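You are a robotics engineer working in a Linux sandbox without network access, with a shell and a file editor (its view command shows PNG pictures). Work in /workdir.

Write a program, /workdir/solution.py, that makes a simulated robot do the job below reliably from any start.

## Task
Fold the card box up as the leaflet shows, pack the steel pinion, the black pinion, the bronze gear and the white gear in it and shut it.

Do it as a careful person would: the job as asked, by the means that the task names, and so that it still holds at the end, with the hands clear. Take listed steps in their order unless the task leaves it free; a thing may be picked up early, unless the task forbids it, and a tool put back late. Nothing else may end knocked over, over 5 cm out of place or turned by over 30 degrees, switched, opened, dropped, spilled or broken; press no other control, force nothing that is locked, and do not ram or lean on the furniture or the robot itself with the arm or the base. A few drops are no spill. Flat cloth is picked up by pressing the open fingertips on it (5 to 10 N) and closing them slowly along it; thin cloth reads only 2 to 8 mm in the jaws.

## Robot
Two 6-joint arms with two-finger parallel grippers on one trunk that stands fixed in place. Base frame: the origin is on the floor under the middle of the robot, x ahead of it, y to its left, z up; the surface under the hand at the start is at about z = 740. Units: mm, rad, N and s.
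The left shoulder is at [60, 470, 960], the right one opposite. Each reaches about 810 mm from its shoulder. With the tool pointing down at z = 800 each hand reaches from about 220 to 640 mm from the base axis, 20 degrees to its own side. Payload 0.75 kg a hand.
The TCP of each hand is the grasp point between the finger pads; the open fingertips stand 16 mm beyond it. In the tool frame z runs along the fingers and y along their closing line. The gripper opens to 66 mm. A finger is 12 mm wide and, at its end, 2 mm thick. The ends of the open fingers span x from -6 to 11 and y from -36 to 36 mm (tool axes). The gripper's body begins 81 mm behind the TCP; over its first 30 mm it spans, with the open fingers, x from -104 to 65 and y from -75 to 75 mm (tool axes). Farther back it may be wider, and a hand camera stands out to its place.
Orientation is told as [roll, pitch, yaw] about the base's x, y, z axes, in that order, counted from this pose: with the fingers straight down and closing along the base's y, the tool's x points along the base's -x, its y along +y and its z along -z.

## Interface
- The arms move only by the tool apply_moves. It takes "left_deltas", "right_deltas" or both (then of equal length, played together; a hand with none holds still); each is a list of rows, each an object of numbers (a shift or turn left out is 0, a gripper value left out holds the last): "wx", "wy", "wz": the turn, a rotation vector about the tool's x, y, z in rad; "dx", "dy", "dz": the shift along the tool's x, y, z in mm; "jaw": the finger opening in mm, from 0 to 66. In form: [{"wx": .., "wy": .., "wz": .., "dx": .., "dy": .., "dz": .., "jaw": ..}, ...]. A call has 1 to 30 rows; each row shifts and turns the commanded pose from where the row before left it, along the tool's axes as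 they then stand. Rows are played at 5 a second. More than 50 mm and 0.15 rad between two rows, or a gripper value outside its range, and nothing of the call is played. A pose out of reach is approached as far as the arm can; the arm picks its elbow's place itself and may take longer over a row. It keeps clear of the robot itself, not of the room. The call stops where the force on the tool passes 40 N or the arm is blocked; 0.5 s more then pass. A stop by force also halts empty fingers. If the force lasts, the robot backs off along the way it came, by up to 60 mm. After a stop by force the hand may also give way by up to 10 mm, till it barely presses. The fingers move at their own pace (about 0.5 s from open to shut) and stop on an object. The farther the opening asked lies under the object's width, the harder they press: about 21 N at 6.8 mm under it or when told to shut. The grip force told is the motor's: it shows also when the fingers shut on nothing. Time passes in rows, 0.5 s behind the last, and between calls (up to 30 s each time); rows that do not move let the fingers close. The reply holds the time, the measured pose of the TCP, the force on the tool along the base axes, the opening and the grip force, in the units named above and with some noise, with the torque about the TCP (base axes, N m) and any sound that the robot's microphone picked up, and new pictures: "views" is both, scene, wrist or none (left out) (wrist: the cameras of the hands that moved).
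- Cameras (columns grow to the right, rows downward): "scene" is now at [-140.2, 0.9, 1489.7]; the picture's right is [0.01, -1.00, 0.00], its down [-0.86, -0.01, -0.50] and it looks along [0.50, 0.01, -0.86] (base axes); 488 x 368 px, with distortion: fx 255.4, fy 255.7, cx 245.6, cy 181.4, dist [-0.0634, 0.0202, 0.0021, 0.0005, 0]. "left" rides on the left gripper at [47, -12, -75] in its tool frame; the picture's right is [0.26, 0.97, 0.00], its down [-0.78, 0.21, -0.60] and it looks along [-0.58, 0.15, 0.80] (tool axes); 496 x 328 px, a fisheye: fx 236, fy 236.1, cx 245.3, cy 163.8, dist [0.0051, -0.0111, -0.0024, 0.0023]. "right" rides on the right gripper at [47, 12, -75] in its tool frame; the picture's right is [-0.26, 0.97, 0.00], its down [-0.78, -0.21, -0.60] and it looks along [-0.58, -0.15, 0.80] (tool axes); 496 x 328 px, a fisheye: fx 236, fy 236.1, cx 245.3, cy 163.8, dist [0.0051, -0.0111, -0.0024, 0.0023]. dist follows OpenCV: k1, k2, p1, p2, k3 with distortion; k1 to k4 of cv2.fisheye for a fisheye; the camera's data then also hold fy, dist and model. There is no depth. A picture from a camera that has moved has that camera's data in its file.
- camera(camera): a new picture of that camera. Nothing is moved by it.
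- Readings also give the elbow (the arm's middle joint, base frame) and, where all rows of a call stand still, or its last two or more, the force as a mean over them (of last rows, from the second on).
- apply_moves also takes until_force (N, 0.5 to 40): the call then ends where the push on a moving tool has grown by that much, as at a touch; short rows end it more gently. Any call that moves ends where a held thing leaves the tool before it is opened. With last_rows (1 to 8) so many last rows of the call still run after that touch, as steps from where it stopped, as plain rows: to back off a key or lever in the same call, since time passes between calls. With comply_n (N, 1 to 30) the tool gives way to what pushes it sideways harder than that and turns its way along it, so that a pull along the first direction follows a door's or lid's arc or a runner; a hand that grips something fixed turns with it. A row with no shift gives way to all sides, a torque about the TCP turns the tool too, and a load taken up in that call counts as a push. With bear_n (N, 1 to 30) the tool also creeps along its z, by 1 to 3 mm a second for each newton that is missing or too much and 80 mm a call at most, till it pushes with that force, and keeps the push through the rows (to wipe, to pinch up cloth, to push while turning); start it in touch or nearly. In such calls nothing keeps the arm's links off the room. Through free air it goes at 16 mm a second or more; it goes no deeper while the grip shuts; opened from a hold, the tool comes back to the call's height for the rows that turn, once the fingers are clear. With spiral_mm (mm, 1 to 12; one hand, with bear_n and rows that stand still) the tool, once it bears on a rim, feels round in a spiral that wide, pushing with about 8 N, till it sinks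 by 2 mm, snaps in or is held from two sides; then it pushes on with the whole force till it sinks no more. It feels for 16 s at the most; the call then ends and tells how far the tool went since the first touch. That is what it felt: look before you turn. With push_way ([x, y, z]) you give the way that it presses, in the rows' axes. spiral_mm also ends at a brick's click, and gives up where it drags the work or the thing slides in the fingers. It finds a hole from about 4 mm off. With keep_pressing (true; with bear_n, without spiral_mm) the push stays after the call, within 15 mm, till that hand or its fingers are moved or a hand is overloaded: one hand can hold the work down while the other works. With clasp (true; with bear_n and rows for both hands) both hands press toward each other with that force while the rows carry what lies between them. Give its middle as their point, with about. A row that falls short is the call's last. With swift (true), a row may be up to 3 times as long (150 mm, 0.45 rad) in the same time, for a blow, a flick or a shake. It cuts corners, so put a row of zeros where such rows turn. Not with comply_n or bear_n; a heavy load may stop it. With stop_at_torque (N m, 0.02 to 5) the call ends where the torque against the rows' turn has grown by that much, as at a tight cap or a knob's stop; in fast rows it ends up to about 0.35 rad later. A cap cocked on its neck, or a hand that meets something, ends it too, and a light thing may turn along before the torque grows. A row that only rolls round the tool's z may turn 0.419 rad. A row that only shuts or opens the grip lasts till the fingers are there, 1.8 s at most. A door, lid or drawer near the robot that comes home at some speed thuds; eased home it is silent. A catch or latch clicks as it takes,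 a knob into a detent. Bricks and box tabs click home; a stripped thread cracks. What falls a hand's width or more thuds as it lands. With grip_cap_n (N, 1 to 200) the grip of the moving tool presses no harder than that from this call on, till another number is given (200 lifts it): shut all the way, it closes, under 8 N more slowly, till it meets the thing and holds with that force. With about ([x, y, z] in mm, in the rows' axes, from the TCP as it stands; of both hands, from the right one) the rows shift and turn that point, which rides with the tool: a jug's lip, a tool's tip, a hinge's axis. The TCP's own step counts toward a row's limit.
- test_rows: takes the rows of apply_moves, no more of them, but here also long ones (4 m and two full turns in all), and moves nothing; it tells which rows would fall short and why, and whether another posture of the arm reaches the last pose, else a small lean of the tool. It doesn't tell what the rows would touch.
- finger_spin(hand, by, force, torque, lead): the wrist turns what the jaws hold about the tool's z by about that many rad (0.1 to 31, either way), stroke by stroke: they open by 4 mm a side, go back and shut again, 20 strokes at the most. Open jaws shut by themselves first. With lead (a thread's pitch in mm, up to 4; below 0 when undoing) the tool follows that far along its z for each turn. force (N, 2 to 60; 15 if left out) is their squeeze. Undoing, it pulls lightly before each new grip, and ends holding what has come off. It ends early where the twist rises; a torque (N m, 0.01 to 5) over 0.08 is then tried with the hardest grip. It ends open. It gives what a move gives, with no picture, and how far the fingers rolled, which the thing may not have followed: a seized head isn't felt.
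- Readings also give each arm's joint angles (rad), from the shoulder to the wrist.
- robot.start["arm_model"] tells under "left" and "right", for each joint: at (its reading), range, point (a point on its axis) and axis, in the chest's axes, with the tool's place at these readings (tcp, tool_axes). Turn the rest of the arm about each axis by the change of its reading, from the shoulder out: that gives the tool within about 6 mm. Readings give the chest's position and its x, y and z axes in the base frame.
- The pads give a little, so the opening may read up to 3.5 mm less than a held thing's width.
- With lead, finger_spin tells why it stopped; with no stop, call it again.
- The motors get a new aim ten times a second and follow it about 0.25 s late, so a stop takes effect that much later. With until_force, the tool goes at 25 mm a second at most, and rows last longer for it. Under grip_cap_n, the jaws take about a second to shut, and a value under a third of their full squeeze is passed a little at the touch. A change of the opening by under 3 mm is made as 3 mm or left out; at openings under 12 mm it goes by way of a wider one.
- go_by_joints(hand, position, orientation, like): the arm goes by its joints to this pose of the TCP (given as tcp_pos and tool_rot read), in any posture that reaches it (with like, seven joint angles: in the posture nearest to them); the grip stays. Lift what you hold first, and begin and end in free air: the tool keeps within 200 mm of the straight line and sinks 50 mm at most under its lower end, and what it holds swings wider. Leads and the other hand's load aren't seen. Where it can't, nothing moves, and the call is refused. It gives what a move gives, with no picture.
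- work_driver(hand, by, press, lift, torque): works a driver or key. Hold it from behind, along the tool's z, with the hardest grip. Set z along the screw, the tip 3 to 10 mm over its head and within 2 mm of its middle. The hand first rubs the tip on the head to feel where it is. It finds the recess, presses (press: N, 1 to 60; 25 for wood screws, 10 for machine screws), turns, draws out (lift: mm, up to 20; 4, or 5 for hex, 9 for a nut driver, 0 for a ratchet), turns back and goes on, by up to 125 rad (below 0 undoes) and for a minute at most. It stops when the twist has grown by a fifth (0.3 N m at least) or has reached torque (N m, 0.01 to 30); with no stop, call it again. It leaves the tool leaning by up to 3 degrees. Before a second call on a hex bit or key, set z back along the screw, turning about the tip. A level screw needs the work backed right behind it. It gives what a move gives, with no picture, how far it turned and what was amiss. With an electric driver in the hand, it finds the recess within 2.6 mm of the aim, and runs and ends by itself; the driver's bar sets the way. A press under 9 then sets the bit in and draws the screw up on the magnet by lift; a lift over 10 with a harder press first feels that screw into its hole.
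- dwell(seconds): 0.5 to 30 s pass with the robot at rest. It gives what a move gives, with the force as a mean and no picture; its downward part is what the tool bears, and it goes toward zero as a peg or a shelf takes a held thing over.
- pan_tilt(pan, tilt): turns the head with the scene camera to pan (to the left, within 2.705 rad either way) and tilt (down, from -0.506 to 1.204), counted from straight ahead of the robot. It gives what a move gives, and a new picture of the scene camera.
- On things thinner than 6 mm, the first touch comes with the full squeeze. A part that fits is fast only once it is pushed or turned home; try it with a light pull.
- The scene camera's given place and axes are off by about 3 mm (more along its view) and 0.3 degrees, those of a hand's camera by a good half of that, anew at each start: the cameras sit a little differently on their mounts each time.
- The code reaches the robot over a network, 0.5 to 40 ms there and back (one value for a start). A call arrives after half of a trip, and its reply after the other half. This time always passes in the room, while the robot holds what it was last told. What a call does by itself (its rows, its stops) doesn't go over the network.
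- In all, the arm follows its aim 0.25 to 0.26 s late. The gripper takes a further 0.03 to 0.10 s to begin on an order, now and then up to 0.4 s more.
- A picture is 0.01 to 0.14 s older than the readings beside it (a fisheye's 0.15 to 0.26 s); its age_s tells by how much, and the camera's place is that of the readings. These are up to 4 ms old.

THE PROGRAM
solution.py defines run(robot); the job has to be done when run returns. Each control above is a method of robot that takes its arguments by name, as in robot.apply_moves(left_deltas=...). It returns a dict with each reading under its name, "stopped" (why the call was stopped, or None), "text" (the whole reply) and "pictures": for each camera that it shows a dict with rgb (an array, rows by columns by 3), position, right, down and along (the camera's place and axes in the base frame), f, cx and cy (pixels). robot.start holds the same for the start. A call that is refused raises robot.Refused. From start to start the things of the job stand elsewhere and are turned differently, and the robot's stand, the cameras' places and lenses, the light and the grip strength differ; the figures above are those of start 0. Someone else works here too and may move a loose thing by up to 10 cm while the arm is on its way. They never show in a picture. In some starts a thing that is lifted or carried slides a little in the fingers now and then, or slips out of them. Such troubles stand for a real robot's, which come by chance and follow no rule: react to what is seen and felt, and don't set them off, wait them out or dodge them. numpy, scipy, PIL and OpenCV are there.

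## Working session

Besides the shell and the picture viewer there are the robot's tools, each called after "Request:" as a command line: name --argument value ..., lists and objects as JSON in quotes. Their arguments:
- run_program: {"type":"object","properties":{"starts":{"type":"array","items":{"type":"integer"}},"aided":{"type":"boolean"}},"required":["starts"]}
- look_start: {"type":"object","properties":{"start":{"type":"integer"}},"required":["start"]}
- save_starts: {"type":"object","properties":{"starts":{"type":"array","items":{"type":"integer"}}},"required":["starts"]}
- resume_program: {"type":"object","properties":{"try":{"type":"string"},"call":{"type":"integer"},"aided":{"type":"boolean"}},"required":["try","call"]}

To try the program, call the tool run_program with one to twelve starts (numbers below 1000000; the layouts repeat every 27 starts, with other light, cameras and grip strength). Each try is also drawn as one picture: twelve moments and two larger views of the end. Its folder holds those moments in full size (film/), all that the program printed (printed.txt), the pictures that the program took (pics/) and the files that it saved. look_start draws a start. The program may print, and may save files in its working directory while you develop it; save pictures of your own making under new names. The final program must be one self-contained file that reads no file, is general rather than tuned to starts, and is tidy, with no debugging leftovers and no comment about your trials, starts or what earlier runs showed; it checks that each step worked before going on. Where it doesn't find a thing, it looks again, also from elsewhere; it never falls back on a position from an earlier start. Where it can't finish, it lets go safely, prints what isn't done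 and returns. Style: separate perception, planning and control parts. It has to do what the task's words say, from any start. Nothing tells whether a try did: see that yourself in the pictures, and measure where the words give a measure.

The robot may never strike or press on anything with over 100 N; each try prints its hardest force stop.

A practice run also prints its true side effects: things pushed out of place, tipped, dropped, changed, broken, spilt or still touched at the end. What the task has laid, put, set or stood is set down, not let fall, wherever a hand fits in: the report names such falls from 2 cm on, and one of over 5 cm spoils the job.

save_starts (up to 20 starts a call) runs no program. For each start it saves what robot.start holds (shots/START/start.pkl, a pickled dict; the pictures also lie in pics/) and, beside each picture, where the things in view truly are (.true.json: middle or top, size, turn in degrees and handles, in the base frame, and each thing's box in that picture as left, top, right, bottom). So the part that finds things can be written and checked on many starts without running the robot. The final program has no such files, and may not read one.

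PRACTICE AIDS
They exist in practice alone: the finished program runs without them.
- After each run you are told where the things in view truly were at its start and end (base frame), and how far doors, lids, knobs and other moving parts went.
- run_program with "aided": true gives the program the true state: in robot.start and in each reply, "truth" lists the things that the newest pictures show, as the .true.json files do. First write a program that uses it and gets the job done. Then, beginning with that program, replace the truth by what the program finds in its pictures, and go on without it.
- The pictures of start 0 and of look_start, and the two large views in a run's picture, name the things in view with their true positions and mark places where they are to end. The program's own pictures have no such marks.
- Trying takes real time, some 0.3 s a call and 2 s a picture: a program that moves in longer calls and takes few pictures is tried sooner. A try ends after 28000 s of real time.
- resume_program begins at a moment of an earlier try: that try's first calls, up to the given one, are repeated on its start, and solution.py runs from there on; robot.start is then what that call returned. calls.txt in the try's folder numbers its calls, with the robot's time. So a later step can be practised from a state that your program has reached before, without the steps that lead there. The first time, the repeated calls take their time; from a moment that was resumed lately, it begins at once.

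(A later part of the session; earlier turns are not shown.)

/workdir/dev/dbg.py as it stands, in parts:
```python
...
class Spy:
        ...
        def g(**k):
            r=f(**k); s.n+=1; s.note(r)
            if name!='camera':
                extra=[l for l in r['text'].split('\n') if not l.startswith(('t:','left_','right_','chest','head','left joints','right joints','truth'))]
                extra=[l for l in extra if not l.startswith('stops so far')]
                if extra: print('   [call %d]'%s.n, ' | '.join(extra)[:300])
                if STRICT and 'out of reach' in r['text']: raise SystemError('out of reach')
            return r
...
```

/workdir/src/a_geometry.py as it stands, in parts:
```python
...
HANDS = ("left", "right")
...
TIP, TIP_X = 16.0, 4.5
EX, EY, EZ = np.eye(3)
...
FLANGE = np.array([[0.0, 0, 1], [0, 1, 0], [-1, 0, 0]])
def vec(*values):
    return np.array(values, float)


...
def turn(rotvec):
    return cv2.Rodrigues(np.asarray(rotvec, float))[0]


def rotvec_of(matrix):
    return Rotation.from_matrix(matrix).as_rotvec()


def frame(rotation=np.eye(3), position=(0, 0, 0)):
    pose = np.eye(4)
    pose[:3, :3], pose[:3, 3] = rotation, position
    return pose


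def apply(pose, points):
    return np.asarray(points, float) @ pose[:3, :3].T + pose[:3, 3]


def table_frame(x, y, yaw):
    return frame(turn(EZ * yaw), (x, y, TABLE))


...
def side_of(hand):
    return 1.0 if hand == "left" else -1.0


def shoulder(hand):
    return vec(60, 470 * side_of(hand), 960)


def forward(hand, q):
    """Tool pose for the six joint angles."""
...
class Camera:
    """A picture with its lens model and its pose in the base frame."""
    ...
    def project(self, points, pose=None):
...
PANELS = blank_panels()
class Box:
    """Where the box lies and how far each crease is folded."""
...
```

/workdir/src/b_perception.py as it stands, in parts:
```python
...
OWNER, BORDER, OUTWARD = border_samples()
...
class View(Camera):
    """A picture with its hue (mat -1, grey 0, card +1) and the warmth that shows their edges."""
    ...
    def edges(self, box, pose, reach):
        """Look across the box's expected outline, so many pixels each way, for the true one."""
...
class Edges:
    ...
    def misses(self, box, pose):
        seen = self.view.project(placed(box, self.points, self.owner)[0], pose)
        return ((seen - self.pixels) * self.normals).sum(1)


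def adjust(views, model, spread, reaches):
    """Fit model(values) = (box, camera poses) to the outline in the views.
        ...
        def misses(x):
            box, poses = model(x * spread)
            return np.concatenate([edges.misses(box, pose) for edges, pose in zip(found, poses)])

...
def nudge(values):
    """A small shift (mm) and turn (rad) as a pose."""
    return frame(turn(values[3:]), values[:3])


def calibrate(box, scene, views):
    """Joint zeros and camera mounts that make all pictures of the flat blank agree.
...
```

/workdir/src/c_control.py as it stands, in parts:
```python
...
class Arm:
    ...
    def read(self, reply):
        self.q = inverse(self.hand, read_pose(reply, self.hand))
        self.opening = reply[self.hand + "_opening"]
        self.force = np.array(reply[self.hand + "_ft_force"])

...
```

```bash
cd /workdir && cat > tmp/t2.py <<'E'
import glob,pickle,time,sys
exec(''.join(open(f).read() for f in sorted(glob.glob('/workdir/src/*.py'))))
np.set_printoptions(precision=2,suppress=True,linewidth=200)
def load(path):
    D=pickle.load(open(path,'rb')); V=[]
    for d in D['views']:
        v=View.__new__(View); v.__dict__.update(d)
        u=View(dict(right=EX,down=EY,along=EZ,position=EX,f=1,cx=0,cy=0,rgb=d['rgb']),D['gains'][d['name']])
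        for k in('hue','warmth','kind','colour'): setattr(v,k,getattr(u,k))
        V.append(v)
    return D,V
def settle(V,mounts,zeros):
    for v in V: v.pose=(forward(v.name,v.q+zeros[v.name]) if v.name!='scene' else np.eye(4))@v.given@mounts[v.name]
def tiperr(v,box,mounts,zeros):
    T=forward(v.name,v.q+zeros[v.name]); M=v.given@mounts[v.name]; T=T@frame(position=EZ*TIP); M=frame(position=-EZ*TIP)@M
    val,sd,ag=adjust([v],lambda x:(box,[frame(turn(x[3:])@T[:3,:3],T[:3,3]+x[:3])@M]),vec(10,10,10,.05,.05,.05),(6,4,3,3))
    return val,sd,ag
if __name__=='__main__':
  for path in sys.argv[1:]:
    D,V=load(path); t=time.time()
    box,mounts,zeros,ag=calibrate(Box(D['box']),V[0],V[2:])
    print(path,'%.1fs'%(time.time()-t),'box err',(box.place-D['true'])*[1,1,57.3],ag); print({k:z*100 for k,z in zeros.items()}); print({k:np.r_[m[:3,3],np.degrees(rotvec_of(m[:3,:3]))] for k,m in mounts.items()})
    E=np.array([np.r_[tiperr(v,box,mounts,zeros)[:2]] for v in V[2:]])
    if len(sys.argv)==2:
        for v,e in zip(V[2:],E): print(v.name,v.key,e[:3],np.degrees(e[3:6]),e[6:9])
    print('rms',np.sqrt((E[:,:3]**2).mean(0)),np.degrees(np.sqrt((E[:,3:6]**2).mean(0))))
E
python3 tmp/t2.py runs/054_start0/survey.pkl; python3 tmp/t2.py runs/054_start{2,13,17}/survey.pkl
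```

```text
runs/054_start0/survey.pkl 4.0s box err [-5.05  2.34  0.2 ] [280, 214, 209, 208, 160, 155, 239, 209, 140, 137, 156, 141, 196, 178, 195, 182, 151, 164, 211, 185, 131, 140, 127, 84, 187]
{'left': array([ 0.72, -0.71,  0.77, -3.11,  2.97,  4.09]), 'right': array([ 3.2 , -0.04,  0.88, -6.72, -2.17, -9.85])}
{'scene': array([-1.46,  1.49, -1.29, -0.07, -0.34, -0.59]), 'left': array([ 0.82, -0.45,  1.47, -0.02,  0.  , -0.01]), 'right': array([ 1.85,  1.32, -1.5 ,  0.01,  0.01, -0.03])}
left (0, -20, 0) [-1.05  1.06 -0.52] [-0.17 -0.42 -0.04] [0.84 0.81 0.46]
left (0, -20, 30) [-1.94 -0.04 -1.94] [-0.2  -0.59 -0.07] [0.79 0.45 0.55]
left (45, -15, -10) [-0.16  0.1  -0.02] [-0.16 -0.12  0.05] [0.97 0.59 0.63]
left (90, 5, -15) [-0.35 -0.83 -0.83] [ 0.01 -0.06  0.12] [1.07 0.7  0.64]
left (130, 10, -5) [ 1.01 -0.05  0.62] [ 0.18  0.12 -0.05] [1.47 0.54 0.62]
left (90, -15, 15) [-0.67 -0.47 -0.71] [-0.07 -0.07  0.1 ] [0.68 0.27 0.57]
left (0, 10, 10) [-0.93  0.01 -1.49] [ 0.08 -0.3  -0.12] [0.28 0.74 0.56]
left (-45, -10, 15) [1.16 0.58 0.82] [-0.12  0.32  0.01] [1.1  1.18 0.43]
left (-90, 0, 26) [0.81 0.03 0.12] [-0.11  0.13  0.07] [1.21 0.71 0.46]
left (-115, 5, 15) [ 1.4  -0.4  -0.32] [ 0.15  0.45 -0.  ] [1.23 1.12 0.84]
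left (-70, -15, 5) [ 1.92 -0.18  0.42] [-0.08  0.64  0.22] [1.33 0.83 0.63]
left (0, -5, 45) [-1.04 -0.4  -2.11] [-0.11 -0.63 -0.1 ] [0.34 0.36 0.61]
right (0, -20, 0) [-2.3   2.65  0.25] [-0.42 -0.59 -0.07] [0.91 1.03 0.72]
right (0, -20, 30) [-1.15  2.27  0.38] [-0.36 -0.39 -0.06] [0.63 0.62 0.6 ]
right (45, -15, -10) [-0.55  1.86  1.01] [-0.45 -0.15 -0.12] [0.79 0.7  0.69]
right (90, 5, -15) [-0.61  3.12  0.38] [-0.64 -0.2  -0.02] [0.81 0.64 0.56]
right (130, 10, -5) [-0.08  2.85  1.19] [-0.63 -0.12  0.12] [1.19 0.85 0.55]
right (90, -15, 15) [-0.04  0.74  1.62] [-0.26 -0.    0.15] [0.66 0.26 0.59]
right (0, 10, 10) [-0.87  0.19 -2.96] [-0.24 -0.66 -0.12] [0.28 0.84 0.51]
right (-45, -10, 15) [0.34 3.49 0.69] [-0.58  0.05 -0.32] [1.28 1.28 0.53]
right (-90, 0, 26) [-0.43 -0.75  0.2 ] [ 0.14 -0.16 -0.03] [0.97 0.89 0.38]
right (-115, 5, 15) [-2.89  3.42  1.56] [-0.53 -0.89  0.26] [1.5  1.75 1.03]
right (-70, -15, 5) [-0.09  2.07  0.8 ] [-0.53  0.04 -0.36] [3.16 1.8  1.44]
right (0, -5, 45) [-0.85  1.26 -1.54] [-0.16 -0.62 -0.2 ] [0.26 0.55 0.56]
rms [1.18 1.67 1.18] [0.33 0.41 0.15]
runs/054_start2/survey.pkl 3.7s box err [-1.32  1.51  0.93] [144, 117, 98, 114, 133, 154, 175, 97, 87, 111, 136, 94, 103, 121, 129, 90, 128, 137, 132, 90, 92, 116, 153, 79, 109]
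{'left': array([ 1.87,  0.07, -0.48, -5.53,  2.32,  6.84]), 'right': array([ 3.08,  0.74, -0.89, -5.6 , -2.45,  1.  ])}
{'scene': array([-0.35,  1.83,  1.63, -0.33, -0.07, -0.26]), 'left': array([-0.84, -0.28,  1.69, -0.01, -0.1 , -0.07]), 'right': array([-0.02,  0.86, -3.27, -0.16, -0.07, -0.05])}
rms [1.38 2.17 1.7 ] [0.46 0.55 0.22]
runs/054_start13/survey.pkl 4.0s box err [4.47 2.1  0.36] [222, 164, 213, 170, 157, 167, 241, 187, 131, 143, 138, 91, 196, 201, 190, 188, 184, 143, 195, 193, 142, 148, 166, 156, 182]
{'left': array([-1.09,  0.18, -0.98,  1.79,  0.84,  1.82]), 'right': array([-0.46, -0.74,  0.56,  1.72, -2.95, -5.51])}
{'scene': array([ 0.74, -1.09,  0.55,  0.33,  0.11, -0.17]), 'left': array([ 0.52,  1.15,  0.08,  0.06, -0.09, -0.08]), 'right': array([ 1.28, -0.64,  0.3 , -0.22,  0.09,  0.04])}
rms [1.24 0.84 0.92] [0.2  0.42 0.11]
runs/054_start17/survey.pkl 3.8s box err [-0.52 -1.65  0.25] [163, 116, 129, 133, 138, 147, 177, 103, 116, 112, 141, 128, 111, 125, 151, 135, 137, 135, 156, 112, 112, 94, 84, 83, 127]
{'left': array([-3.37, -1.08,  1.09,  9.87, -1.12,  3.95]), 'right': array([ 1.84,  1.46, -1.31, -5.88,  1.62, -0.34])}
{'scene': array([ 1.16,  0.73,  0.14, -0.08,  0.23, -0.17]), 'left': array([ 1.16,  0.19, -1.75, -0.22,  0.04,  0.01]), 'right': array([ 1.33, -0.68, -2.19, -0.02, -0.09, -0.08])}
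rms [1.42 2.06 1.72] [0.44 0.47 0.21]
```

```bash
cd /workdir && cat > tmp/t3.py <<'E'
__name__='x'
exec(open('/workdir/tmp/t2.py').read())
import os
def chain(hand,q,geo=np.zeros(12)):
    sign=-side_of(hand); ax=[]
    p=shoulder(hand)+geo[:3]; r=turn(vec(geo[7],geo[8],0)/300); ax.append((p,r[:,2]*sign)); r=r@turn(EZ*sign*q[0]); ax.append((p,r[:,1])); r=r@turn(EY*q[1])
    p=p+r@vec(59.5,geo[6],300+geo[3]); r=r@turn(EX*geo[9]/300+EZ*geo[10]/300); ax.append((p,r[:,1])); r=r@turn(EY*(q[2]-np.pi/2)); ax.append((p,r[:,0]*sign)); p=p+(300+geo[4])*r[:,0]
    r=r@turn(EX*sign*q[3]); ax.append((p,r[:,1])); r=r@turn(EY*q[4]); ax.append((p,r[:,0]*sign)); r=r@turn(EX*sign*q[5])
    return frame(r@FLANGE,p+(200+geo[5])*r[:,0]),ax
def torque(hand,q):
    T,ax=chain(hand,q); m=[(0.8,(ax[1][0]+ax[2][0])*.5,1),(0.8,(ax[2][0]+ax[4][0])*.5,2),(0.7,apply(T,(-12,0,-110)),5)]
    return np.array([sum(mm*np.cross(c-a,[0,0,-9.8])@b for mm,c,k in m if k>=j)/1000 for j,(a,b) in enumerate(ax)])
if not os.path.exists('tmp/edges.pkl'):
    S=[]
    for path in sorted(glob.glob('runs/054_start*/survey.pkl')):
        D,V=load(path); box,mounts,zeros,ag=calibrate(Box(D['box']),V[0],V[2:]); settle(V,mounts,zeros); E=[]
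        for k,v in enumerate([V[0]]+V[2:]):
            val,_,_=adjust([v],lambda x:(box,[v.pose@nudge(x)]),vec(10,10,10,.05,.05,.05),(6,4,3,3))
            e=v.edges(box,v.pose@nudge(val),3); ok=abs(e.misses(box,v.pose@nudge(val)))<1.5
            E.append(dict(name=v.name,q=getattr(v,'q',None),given=v.given,cam={k:getattr(v,k) for k in('focal','centre','dist','fisheye')},P=e.points[ok],px=e.pixels[ok],n=e.normals[ok],own=e.misses(box,v.pose@nudge(val))[ok]))
        S.append((D['true'],E))
    pickle.dump(S,open('tmp/edges.pkl','wb'))
S=pickle.load(open('tmp/edges.pkl','rb'))
print('free rms',[np.sqrt(np.mean(np.concatenate([e['own'] for e in E])**2)).round(3) for _,E in S])
for _,E in S:
    for k,e in enumerate(E):
        e['c']=Camera.__new__(Camera); e['c'].__dict__.update(e['cam'])
        if k: e['tau']=torque(e['name'],e['q']); e['dir']=np.sign(e['q']-E[k-1]['q']) if E[k-1]['name']==e['name'] else np.zeros(6)
TERMS={'grav':(6,0.01),'sign':(6,0.01),'dir':(6,0.01),'gain':(6,0.02),'geo':(12,3),'f':(1,0.01),'sin':(12,0.01)}
def fit(true,E,terms,boxsd=(0.4,0.4,0.003)):
    sp=[vec(*boxsd),vec(2,2,3,.004,.004,.004),vec(1,1,1.5,.002,.002,.002),vec(1,1,1.5,.002,.002,.002),np.full(6,.05),np.full(6,.05),vec(1,.005,.005)]; names=['box','scene','leftm','rightm','leftz','rightz','shape']
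    for t in terms:
        for h in HANDS: sp.append(np.full(*TERMS[t])); names.append(h+t)
    cut=np.cumsum([len(s) for s in sp])[:-1]; spread=np.concatenate(sp)
    def res(x):
        p=dict(zip(names,np.split(x*spread,cut))); B=table_frame(*(true+p['box'])); o=[]
        for e in E:
            h=e['name']; g=lambda t,n=6: p.get(h+t,np.zeros(n))
            if h=='scene': pose=e['given']@nudge(p['scene'])
            else:
                dq=p[h+'z']+g('grav')*e['tau']+g('sign')*np.tanh(e['tau']/0.02)+g('dir')*e['dir']+g('gain')*(e['q']-vec(.9,.5,1.2,0,1.2,.9))+g('sin',12)[:6]*np.sin(e['q'])+g('sin',12)[6:]*np.cos(e['q'])
                pose=chain(h,e['q']+dq,g('geo',12))[0]@e['given']@nudge(p[h+'m'])
            uv=e['c'].project(apply(B,e['P']*(1+np.r_[p['shape'][1:],0])),pose); uv=e['c'].centre+(uv-e['c'].centre)*(1+g('f',1))
            o.append(((uv-e['px'])*e['n']).sum(1)-p['shape'][0]*0.3)
        return np.concatenate(o)
    x=np.zeros(len(spread))
    for _ in range(4):
        r=res(x); J=np.array([res(x+1e-3*d)-r for d in np.eye(len(x))]).T/1e-3
        x=x-np.linalg.solve(J.T@J+np.eye(len(x)),J.T@r+x)
    return np.sqrt(np.mean(res(x)**2)),dict(zip(names,np.split(x*spread,cut)))
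if sys.argv[1:]==['all']:
  for terms in ((),('grav',),('sign',),('dir',),('gain',),('geo',),('f',),('sin',)):
    R=[fit(t,E,terms) for t,E in S]; print(terms,np.array([r[0] for r in R]).round(3).tolist())
else:
    for t,E in S:
        r,p=fit(t,E,sys.argv[1:]); print(round(r,3),' '.join('%s %s'%(k,v*(1 if 'geo' in k or k in('box',) else 100)) for k,v in p.items() if k[-1]!='m' and k!='scene'))
E
python3 tmp/t3.py all
```

```text
free rms [np.float64(0.297), np.float64(0.293), np.float64(0.308), np.float64(0.294)]
() [0.436, 0.365, 0.39, 0.44]
('grav',) [0.392, 0.355, 0.374, 0.396]
('sign',) [0.426, 0.361, 0.385, 0.427]
('dir',) [0.408, 0.356, 0.385, 0.413]
('gain',) [0.381, 0.351, 0.374, 0.395]
('geo',) [0.325, 0.313, 0.339, 0.342]
('f',) [0.427, 0.352, 0.386, 0.43]
('sin',) [0.365, 0.337, 0.369, 0.379]
```

```bash
cd /workdir && python3 tmp/t3.py geo; echo; python3 tmp/t3.py geo grav | sed 's/leftz.*shape/shape/'
```

```text
free rms [np.float64(0.297), np.float64(0.293), np.float64(0.308), np.float64(0.294)]
0.325 box [-0.05 -0.   -0.  ] leftz [ 0.06 -1.11  0.68 -3.38  3.23  2.95] rightz [ 2.07  0.53  0.87 -6.38 -1.94 -9.91] shape [20.4  -0.01  0.6 ] leftgeo [ 4.79 -3.06 -0.05 -1.46  0.83 -0.24 -0.99  0.29  1.52 -0.28 -0.19  0.  ] rightgeo [-1.39  0.68  0.13  1.28  1.14 -1.47 -0.63 -0.36 -3.42 -0.95  1.14  0.  ]
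0.313 box [0.09 0.06 0.  ] leftz [-1.    0.47 -0.88  1.94  1.26  1.92] rightz [-0.67 -0.06  0.1   1.64 -2.83 -5.  ] shape [35.58 -0.24  0.37] leftgeo [ 0.42 -0.21 -4.74 -0.31 -0.64 -2.02 -1.31 -2.09 -1.25  1.25 -1.1   0.  ] rightgeo [-4.92 -0.81 -0.7  -1.22 -0.59 -0.14 -0.19  0.73 -0.56  0.08  0.12  0.  ]
0.339 box [ 0.04 -0.06 -0.  ] leftz [-3.67  0.36  0.41  9.56 -1.11  3.26] rightz [ 1.88  1.53 -1.   -5.45  1.69  0.13] shape [ 8.51 -0.4   0.29] leftgeo [-1.06  2.91  1.19 -1.67  0.1  -1.11 -2.33 -2.63 -1.17  0.24  0.54  0.  ] rightgeo [ 0.06  2.17 -0.63  1.28 -0.42  0.18  0.   -0.2  -1.85 -0.48 -0.54  0.  ]
0.342 box [0.1  0.05 0.  ] leftz [ 1.41 -1.   -0.31 -5.72  2.61  5.26] rightz [ 2.14  1.69 -0.91 -5.12 -2.28  1.07] shape [16.01 -0.29  0.47] leftgeo [ 2.96 -2.22 -0.09  0.07  1.21  0.77 -2.18  1.01  3.35  0.19  0.05  0.  ] rightgeo [-7.   -0.75 -0.8   2.26  1.6  -1.48 -0.95  1.49 -3.33 -0.7  -0.57  0.  ]

free rms [np.float64(0.297), np.float64(0.293), np.float64(0.308), np.float64(0.294)]
0.317 box [-0.05  0.01 -0.  ] shape [15.36 -0.07  0.55] leftgeo [ 5.18 -3.03 -0.05 -1.31  0.08 -0.38 -1.24 -0.3   1.46 -0.2  -0.18  0.  ] rightgeo [-1.6   0.2   1.78  0.93  1.58 -0.76 -1.14  0.62 -3.95 -0.58  0.31  0.  ] leftgrav [ 0.   -0.09  0.22 -0.12 -0.24 -1.82] rightgrav [ 0.    0.06 -0.22  0.71  0.6   0.64]
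0.311 box [0.09 0.06 0.  ] shape [35.62 -0.28  0.33] leftgeo [ 0.44 -0.27 -4.85  0.04 -1.13 -2.14 -1.21 -2.4  -1.36  1.06 -1.01  0.  ] rightgeo [-4.93 -0.92 -0.11 -1.18  0.73  0.21 -0.15  0.82 -0.53  0.06 -0.    0.  ] leftgrav [ 0.   -0.07  0.19  0.04 -0.13 -0.22] rightgrav [ 0.    0.09 -0.04  0.22  0.21  0.07]
0.335 box [ 0.04 -0.06 -0.  ] shape [ 8.31 -0.35  0.34] leftgeo [-1.13  3.22  0.37 -1.42 -0.96 -1.35 -2.23 -2.4  -0.77  0.24  0.85  0.  ] rightgeo [ 0.22  2.18 -0.76  1.22 -1.27 -0.08 -0.29 -0.05 -2.32 -0.61 -0.42  0.  ] leftgrav [ 0.   -0.08 -0.01 -0.68 -0.22 -0.09] rightgrav [ 0.   -0.02 -0.19 -0.   -0.13  0.21]
0.336 box [0.11 0.05 0.  ] shape [12.77 -0.29  0.43] leftgeo [ 2.87 -2.21 -0.53  0.07  0.66  0.58 -1.94  1.06  3.62  0.11  0.49  0.  ] rightgeo [-7.24 -0.53  0.14  1.2   3.69 -1.34 -1.28  2.97 -3.74 -0.54 -0.86  0.  ] leftgrav [ 0.   -0.05  0.02 -0.44  0.   -0.17] rightgrav [ 0.    0.12  0.28  0.63 -0.21  0.47]
```

```bash
cd /workdir && cat > tmp/t4.py <<'E'
import sys; sys.argv=sys.argv[:1]
src=open('/workdir/tmp/t3.py').read(); exec(src[:src.index('TERMS=')])
from scipy.spatial import cKDTree
keys={}; EID=np.full(len(BORDER),-1); names=list(PANELS)
for i,(p,n,o) in enumerate(zip(BORDER,OUTWARD,OWNER)):
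    if n.any():
        s=np.sign(p[0]) if abs(p[0])>1e-6 else 1; nm=names[o].replace('near ','').replace('far ',''); k=(nm,round(n[0]*s,2)+0,round(n[1],2)+0,round(n@p,1))
        EID[i]=keys.setdefault(k,len(keys))
valid=np.flatnonzero(EID>=0); tr=cKDTree(BORDER[valid,:2]); K=len(keys)
for _,E in S:
    for e in E:
        j=valid[tr.query(e['P'][:,:2])[1]]; e['id']=EID[j]; e['N']=OUTWARD[j]; e['face']=e['P'][:,2]<2
Hs=np.eye(K+3); gs=np.zeros(K+3); cnt=np.zeros(K)
for true,E in S:
    sp=[vec(.4,.4,.003),vec(2,2,3,.004,.004,.004),vec(1,1,1.5,.002,.002,.002),vec(1,1,1.5,.002,.002,.002),np.full(6,.05),np.full(6,.05)]+[vec(4,4,3,1.5,1.5,1.5,1.5,2,2,1,1,1)]*2+[np.full(K,2.),vec(1,2,1)]; nm=['box','scene','leftm','rightm','leftz','rightz','leftgeo','rightgeo','edge','bias']
    cut=np.cumsum([len(s) for s in sp])[:-1]; spread=np.concatenate(sp)
    def res(x):
        p=dict(zip(nm,np.split(x*spread,cut))); B=table_frame(*(true+p['box'])); o=[]
        for e in E:
            h=e['name']; pose=e['given']@nudge(p['scene']) if h=='scene' else chain(h,e['q']+p[h+'z'],p[h+'geo'])[0]@e['given']@nudge(p[h+'m'])
            uv=e['c'].project(apply(B,e['P']+e['N']*p['edge'][e['id'],None]+EZ*e['face'][:,None]*p['bias'][1]),pose)
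            o.append(((uv-e['px'])*e['n']).sum(1)+(p['bias'][2] if h=='scene' else p['bias'][0]))
        return np.concatenate(o)
    x=np.zeros(len(spread)); n=len(x)-K-3
    for _ in range(4):
        r=res(x); J=np.array([res(x+1e-3*d)-r for d in np.eye(len(x))[:n]]).T/1e-3
        x[:n]-=np.linalg.solve(J.T@J+np.eye(n),J.T@r+x[:n])
    r=res(x); J=np.array([res(x+1e-3*d)-r for d in np.eye(len(x))]).T/1e-3
    H=J.T@J+np.diag(np.r_[np.ones(n),np.zeros(K+3)]); g=J.T@r+x
    A=np.linalg.solve(H[:n,:n],np.c_[H[:n,n:],g[:n]]); Hs+=H[n:,n:]-H[n:,:n]@A[:,:-1]; gs+=g[n:]-H[n:,:n]@A[:,-1]
    for e in E: cnt+=np.bincount(e['id'],minlength=K)
d=-np.linalg.solve(Hs,gs)*spread[n:]; sd=np.sqrt(np.diag(np.linalg.inv(Hs)))*spread[n:]
for k,i in keys.items():
    if cnt[i]>15: print(k,int(cnt[i]),'%.2f +- %.2f'%(d[i],sd[i]))
print('bias px, facing z, scene px',d[-3:],sd[-3:])
E
python3 tmp/t4.py | sed 's/np.float64//g'
```

```text
free rms [(0.297), (0.293), (0.308), (0.294)]
('front', (0.0), (-1.0), (134.7)) 31 2.29 +- 0.68
('rim', (1.0), (0.0), (78.7)) 99 0.07 +- 0.17
('inner', (1.0), (-0.04), (84.5)) 1181 -0.00 +- 0.12
('inner', (0.0), (-1.0), (193.0)) 917 0.34 +- 0.56
('inner', (0.0), (-1.0), (196.0)) 647 0.30 +- 0.56
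('lid', (1.0), (0.0), (77.0)) 128 1.14 +- 0.17
('lid', (0.0), (1.0), (287.4)) 80 1.63 +- 0.59
('flap', (0.97), (0.26), (144.4)) 653 0.55 +- 0.21
('flap', (0.0), (1.0), (330.0)) 714 1.62 +- 0.59
('side', (1.0), (0.0), (135.0)) 3968 -0.34 +- 0.16
('side', (0.0), (-1.0), (78.2)) 19 1.74 +- 0.78
('wing', (0.33), (0.94), (287.4)) 811 1.88 +- 0.54
('wing', (1.0), (0.0), (121.3)) 1236 0.75 +- 0.15
('wing', (0.92), (-0.4), (36.8)) 198 0.18 +- 0.23
('wing', (0.89), (-0.45), (24.6)) 209 -0.11 +- 0.25
('wing', (0.86), (-0.51), (9.1)) 213 -0.51 +- 0.28
('wing', (0.78), (-0.62), (-16.6)) 104 -0.65 +- 0.34
('wing', (0.65), (-0.76), (-49.9)) 96 -0.54 +- 0.40
('wing', (0.54), (-0.84), (-72.1)) 45 -0.64 +- 0.45
('wing', (0.27), (-0.96), (-112.8)) 29 -1.00 +- 0.52
('back ear', (0.0), (1.0), (137.0)) 625 0.57 +- 0.51
('back ear', (0.88), (0.48), (173.5)) 430 -0.00 +- 0.30
('back ear', (1.0), (0.0), (133.0)) 768 -0.21 +- 0.16
('front ear', (0.0), (-1.0), (137.0)) 872 1.92 +- 0.54
('front ear', (0.88), (-0.48), (173.5)) 521 0.51 +- 0.33
('front ear', (1.0), (0.0), (133.0)) 959 -0.35 +- 0.16
bias px, facing z, scene px [-0.15  0.75 -0.09] [0.07 0.19 0.07]
```

```bash
cd /workdir
cat > tmp/g1.py <<'E'
__name__='x'
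exec(open('/workdir/tmp/t2.py').read())
ims={}
for path in sorted(glob.glob('runs/054_start*/survey.pkl')):
    D,V=load(path); box,mounts,zeros,ag=calibrate(Box(D['box']),V[0],V[2:]); settle(V,mounts,zeros)
    for n in ('steel pinion','black pinion','bronze gear','white gear'):
        c=np.array(D['truth'][n]['centre'])
        for v in V[2:]:
            uv=v.project(c); d=np.linalg.norm(v.pose[:3,3]-c)
            if 45<uv[0]<450 and 35<uv[1]<293 and d<300:
                u,w=uv.astype(int); ring=v.kind[w-30:w+30,u-30:u+30]
                if (ring<0).mean()>0.5: ims.setdefault(n,[]).append((d,cv2.resize(v.rgb[w-30:w+30,u-30:u+30][::-1,::-1,::-1],None,fx=3.5,fy=3.5,interpolation=cv2.INTER_CUBIC)))
rows=[]
for n,L in ims.items():
    L=[i for d,i in sorted(L,key=lambda t:t[0])][:6]; L+=[L[0]*0]*(6-len(L)); rows.append(np.hstack(L))
cv2.imwrite('tmp/a.png',np.vstack(rows))
E
python3 tmp/g1.py
```

```text
(no output)
```

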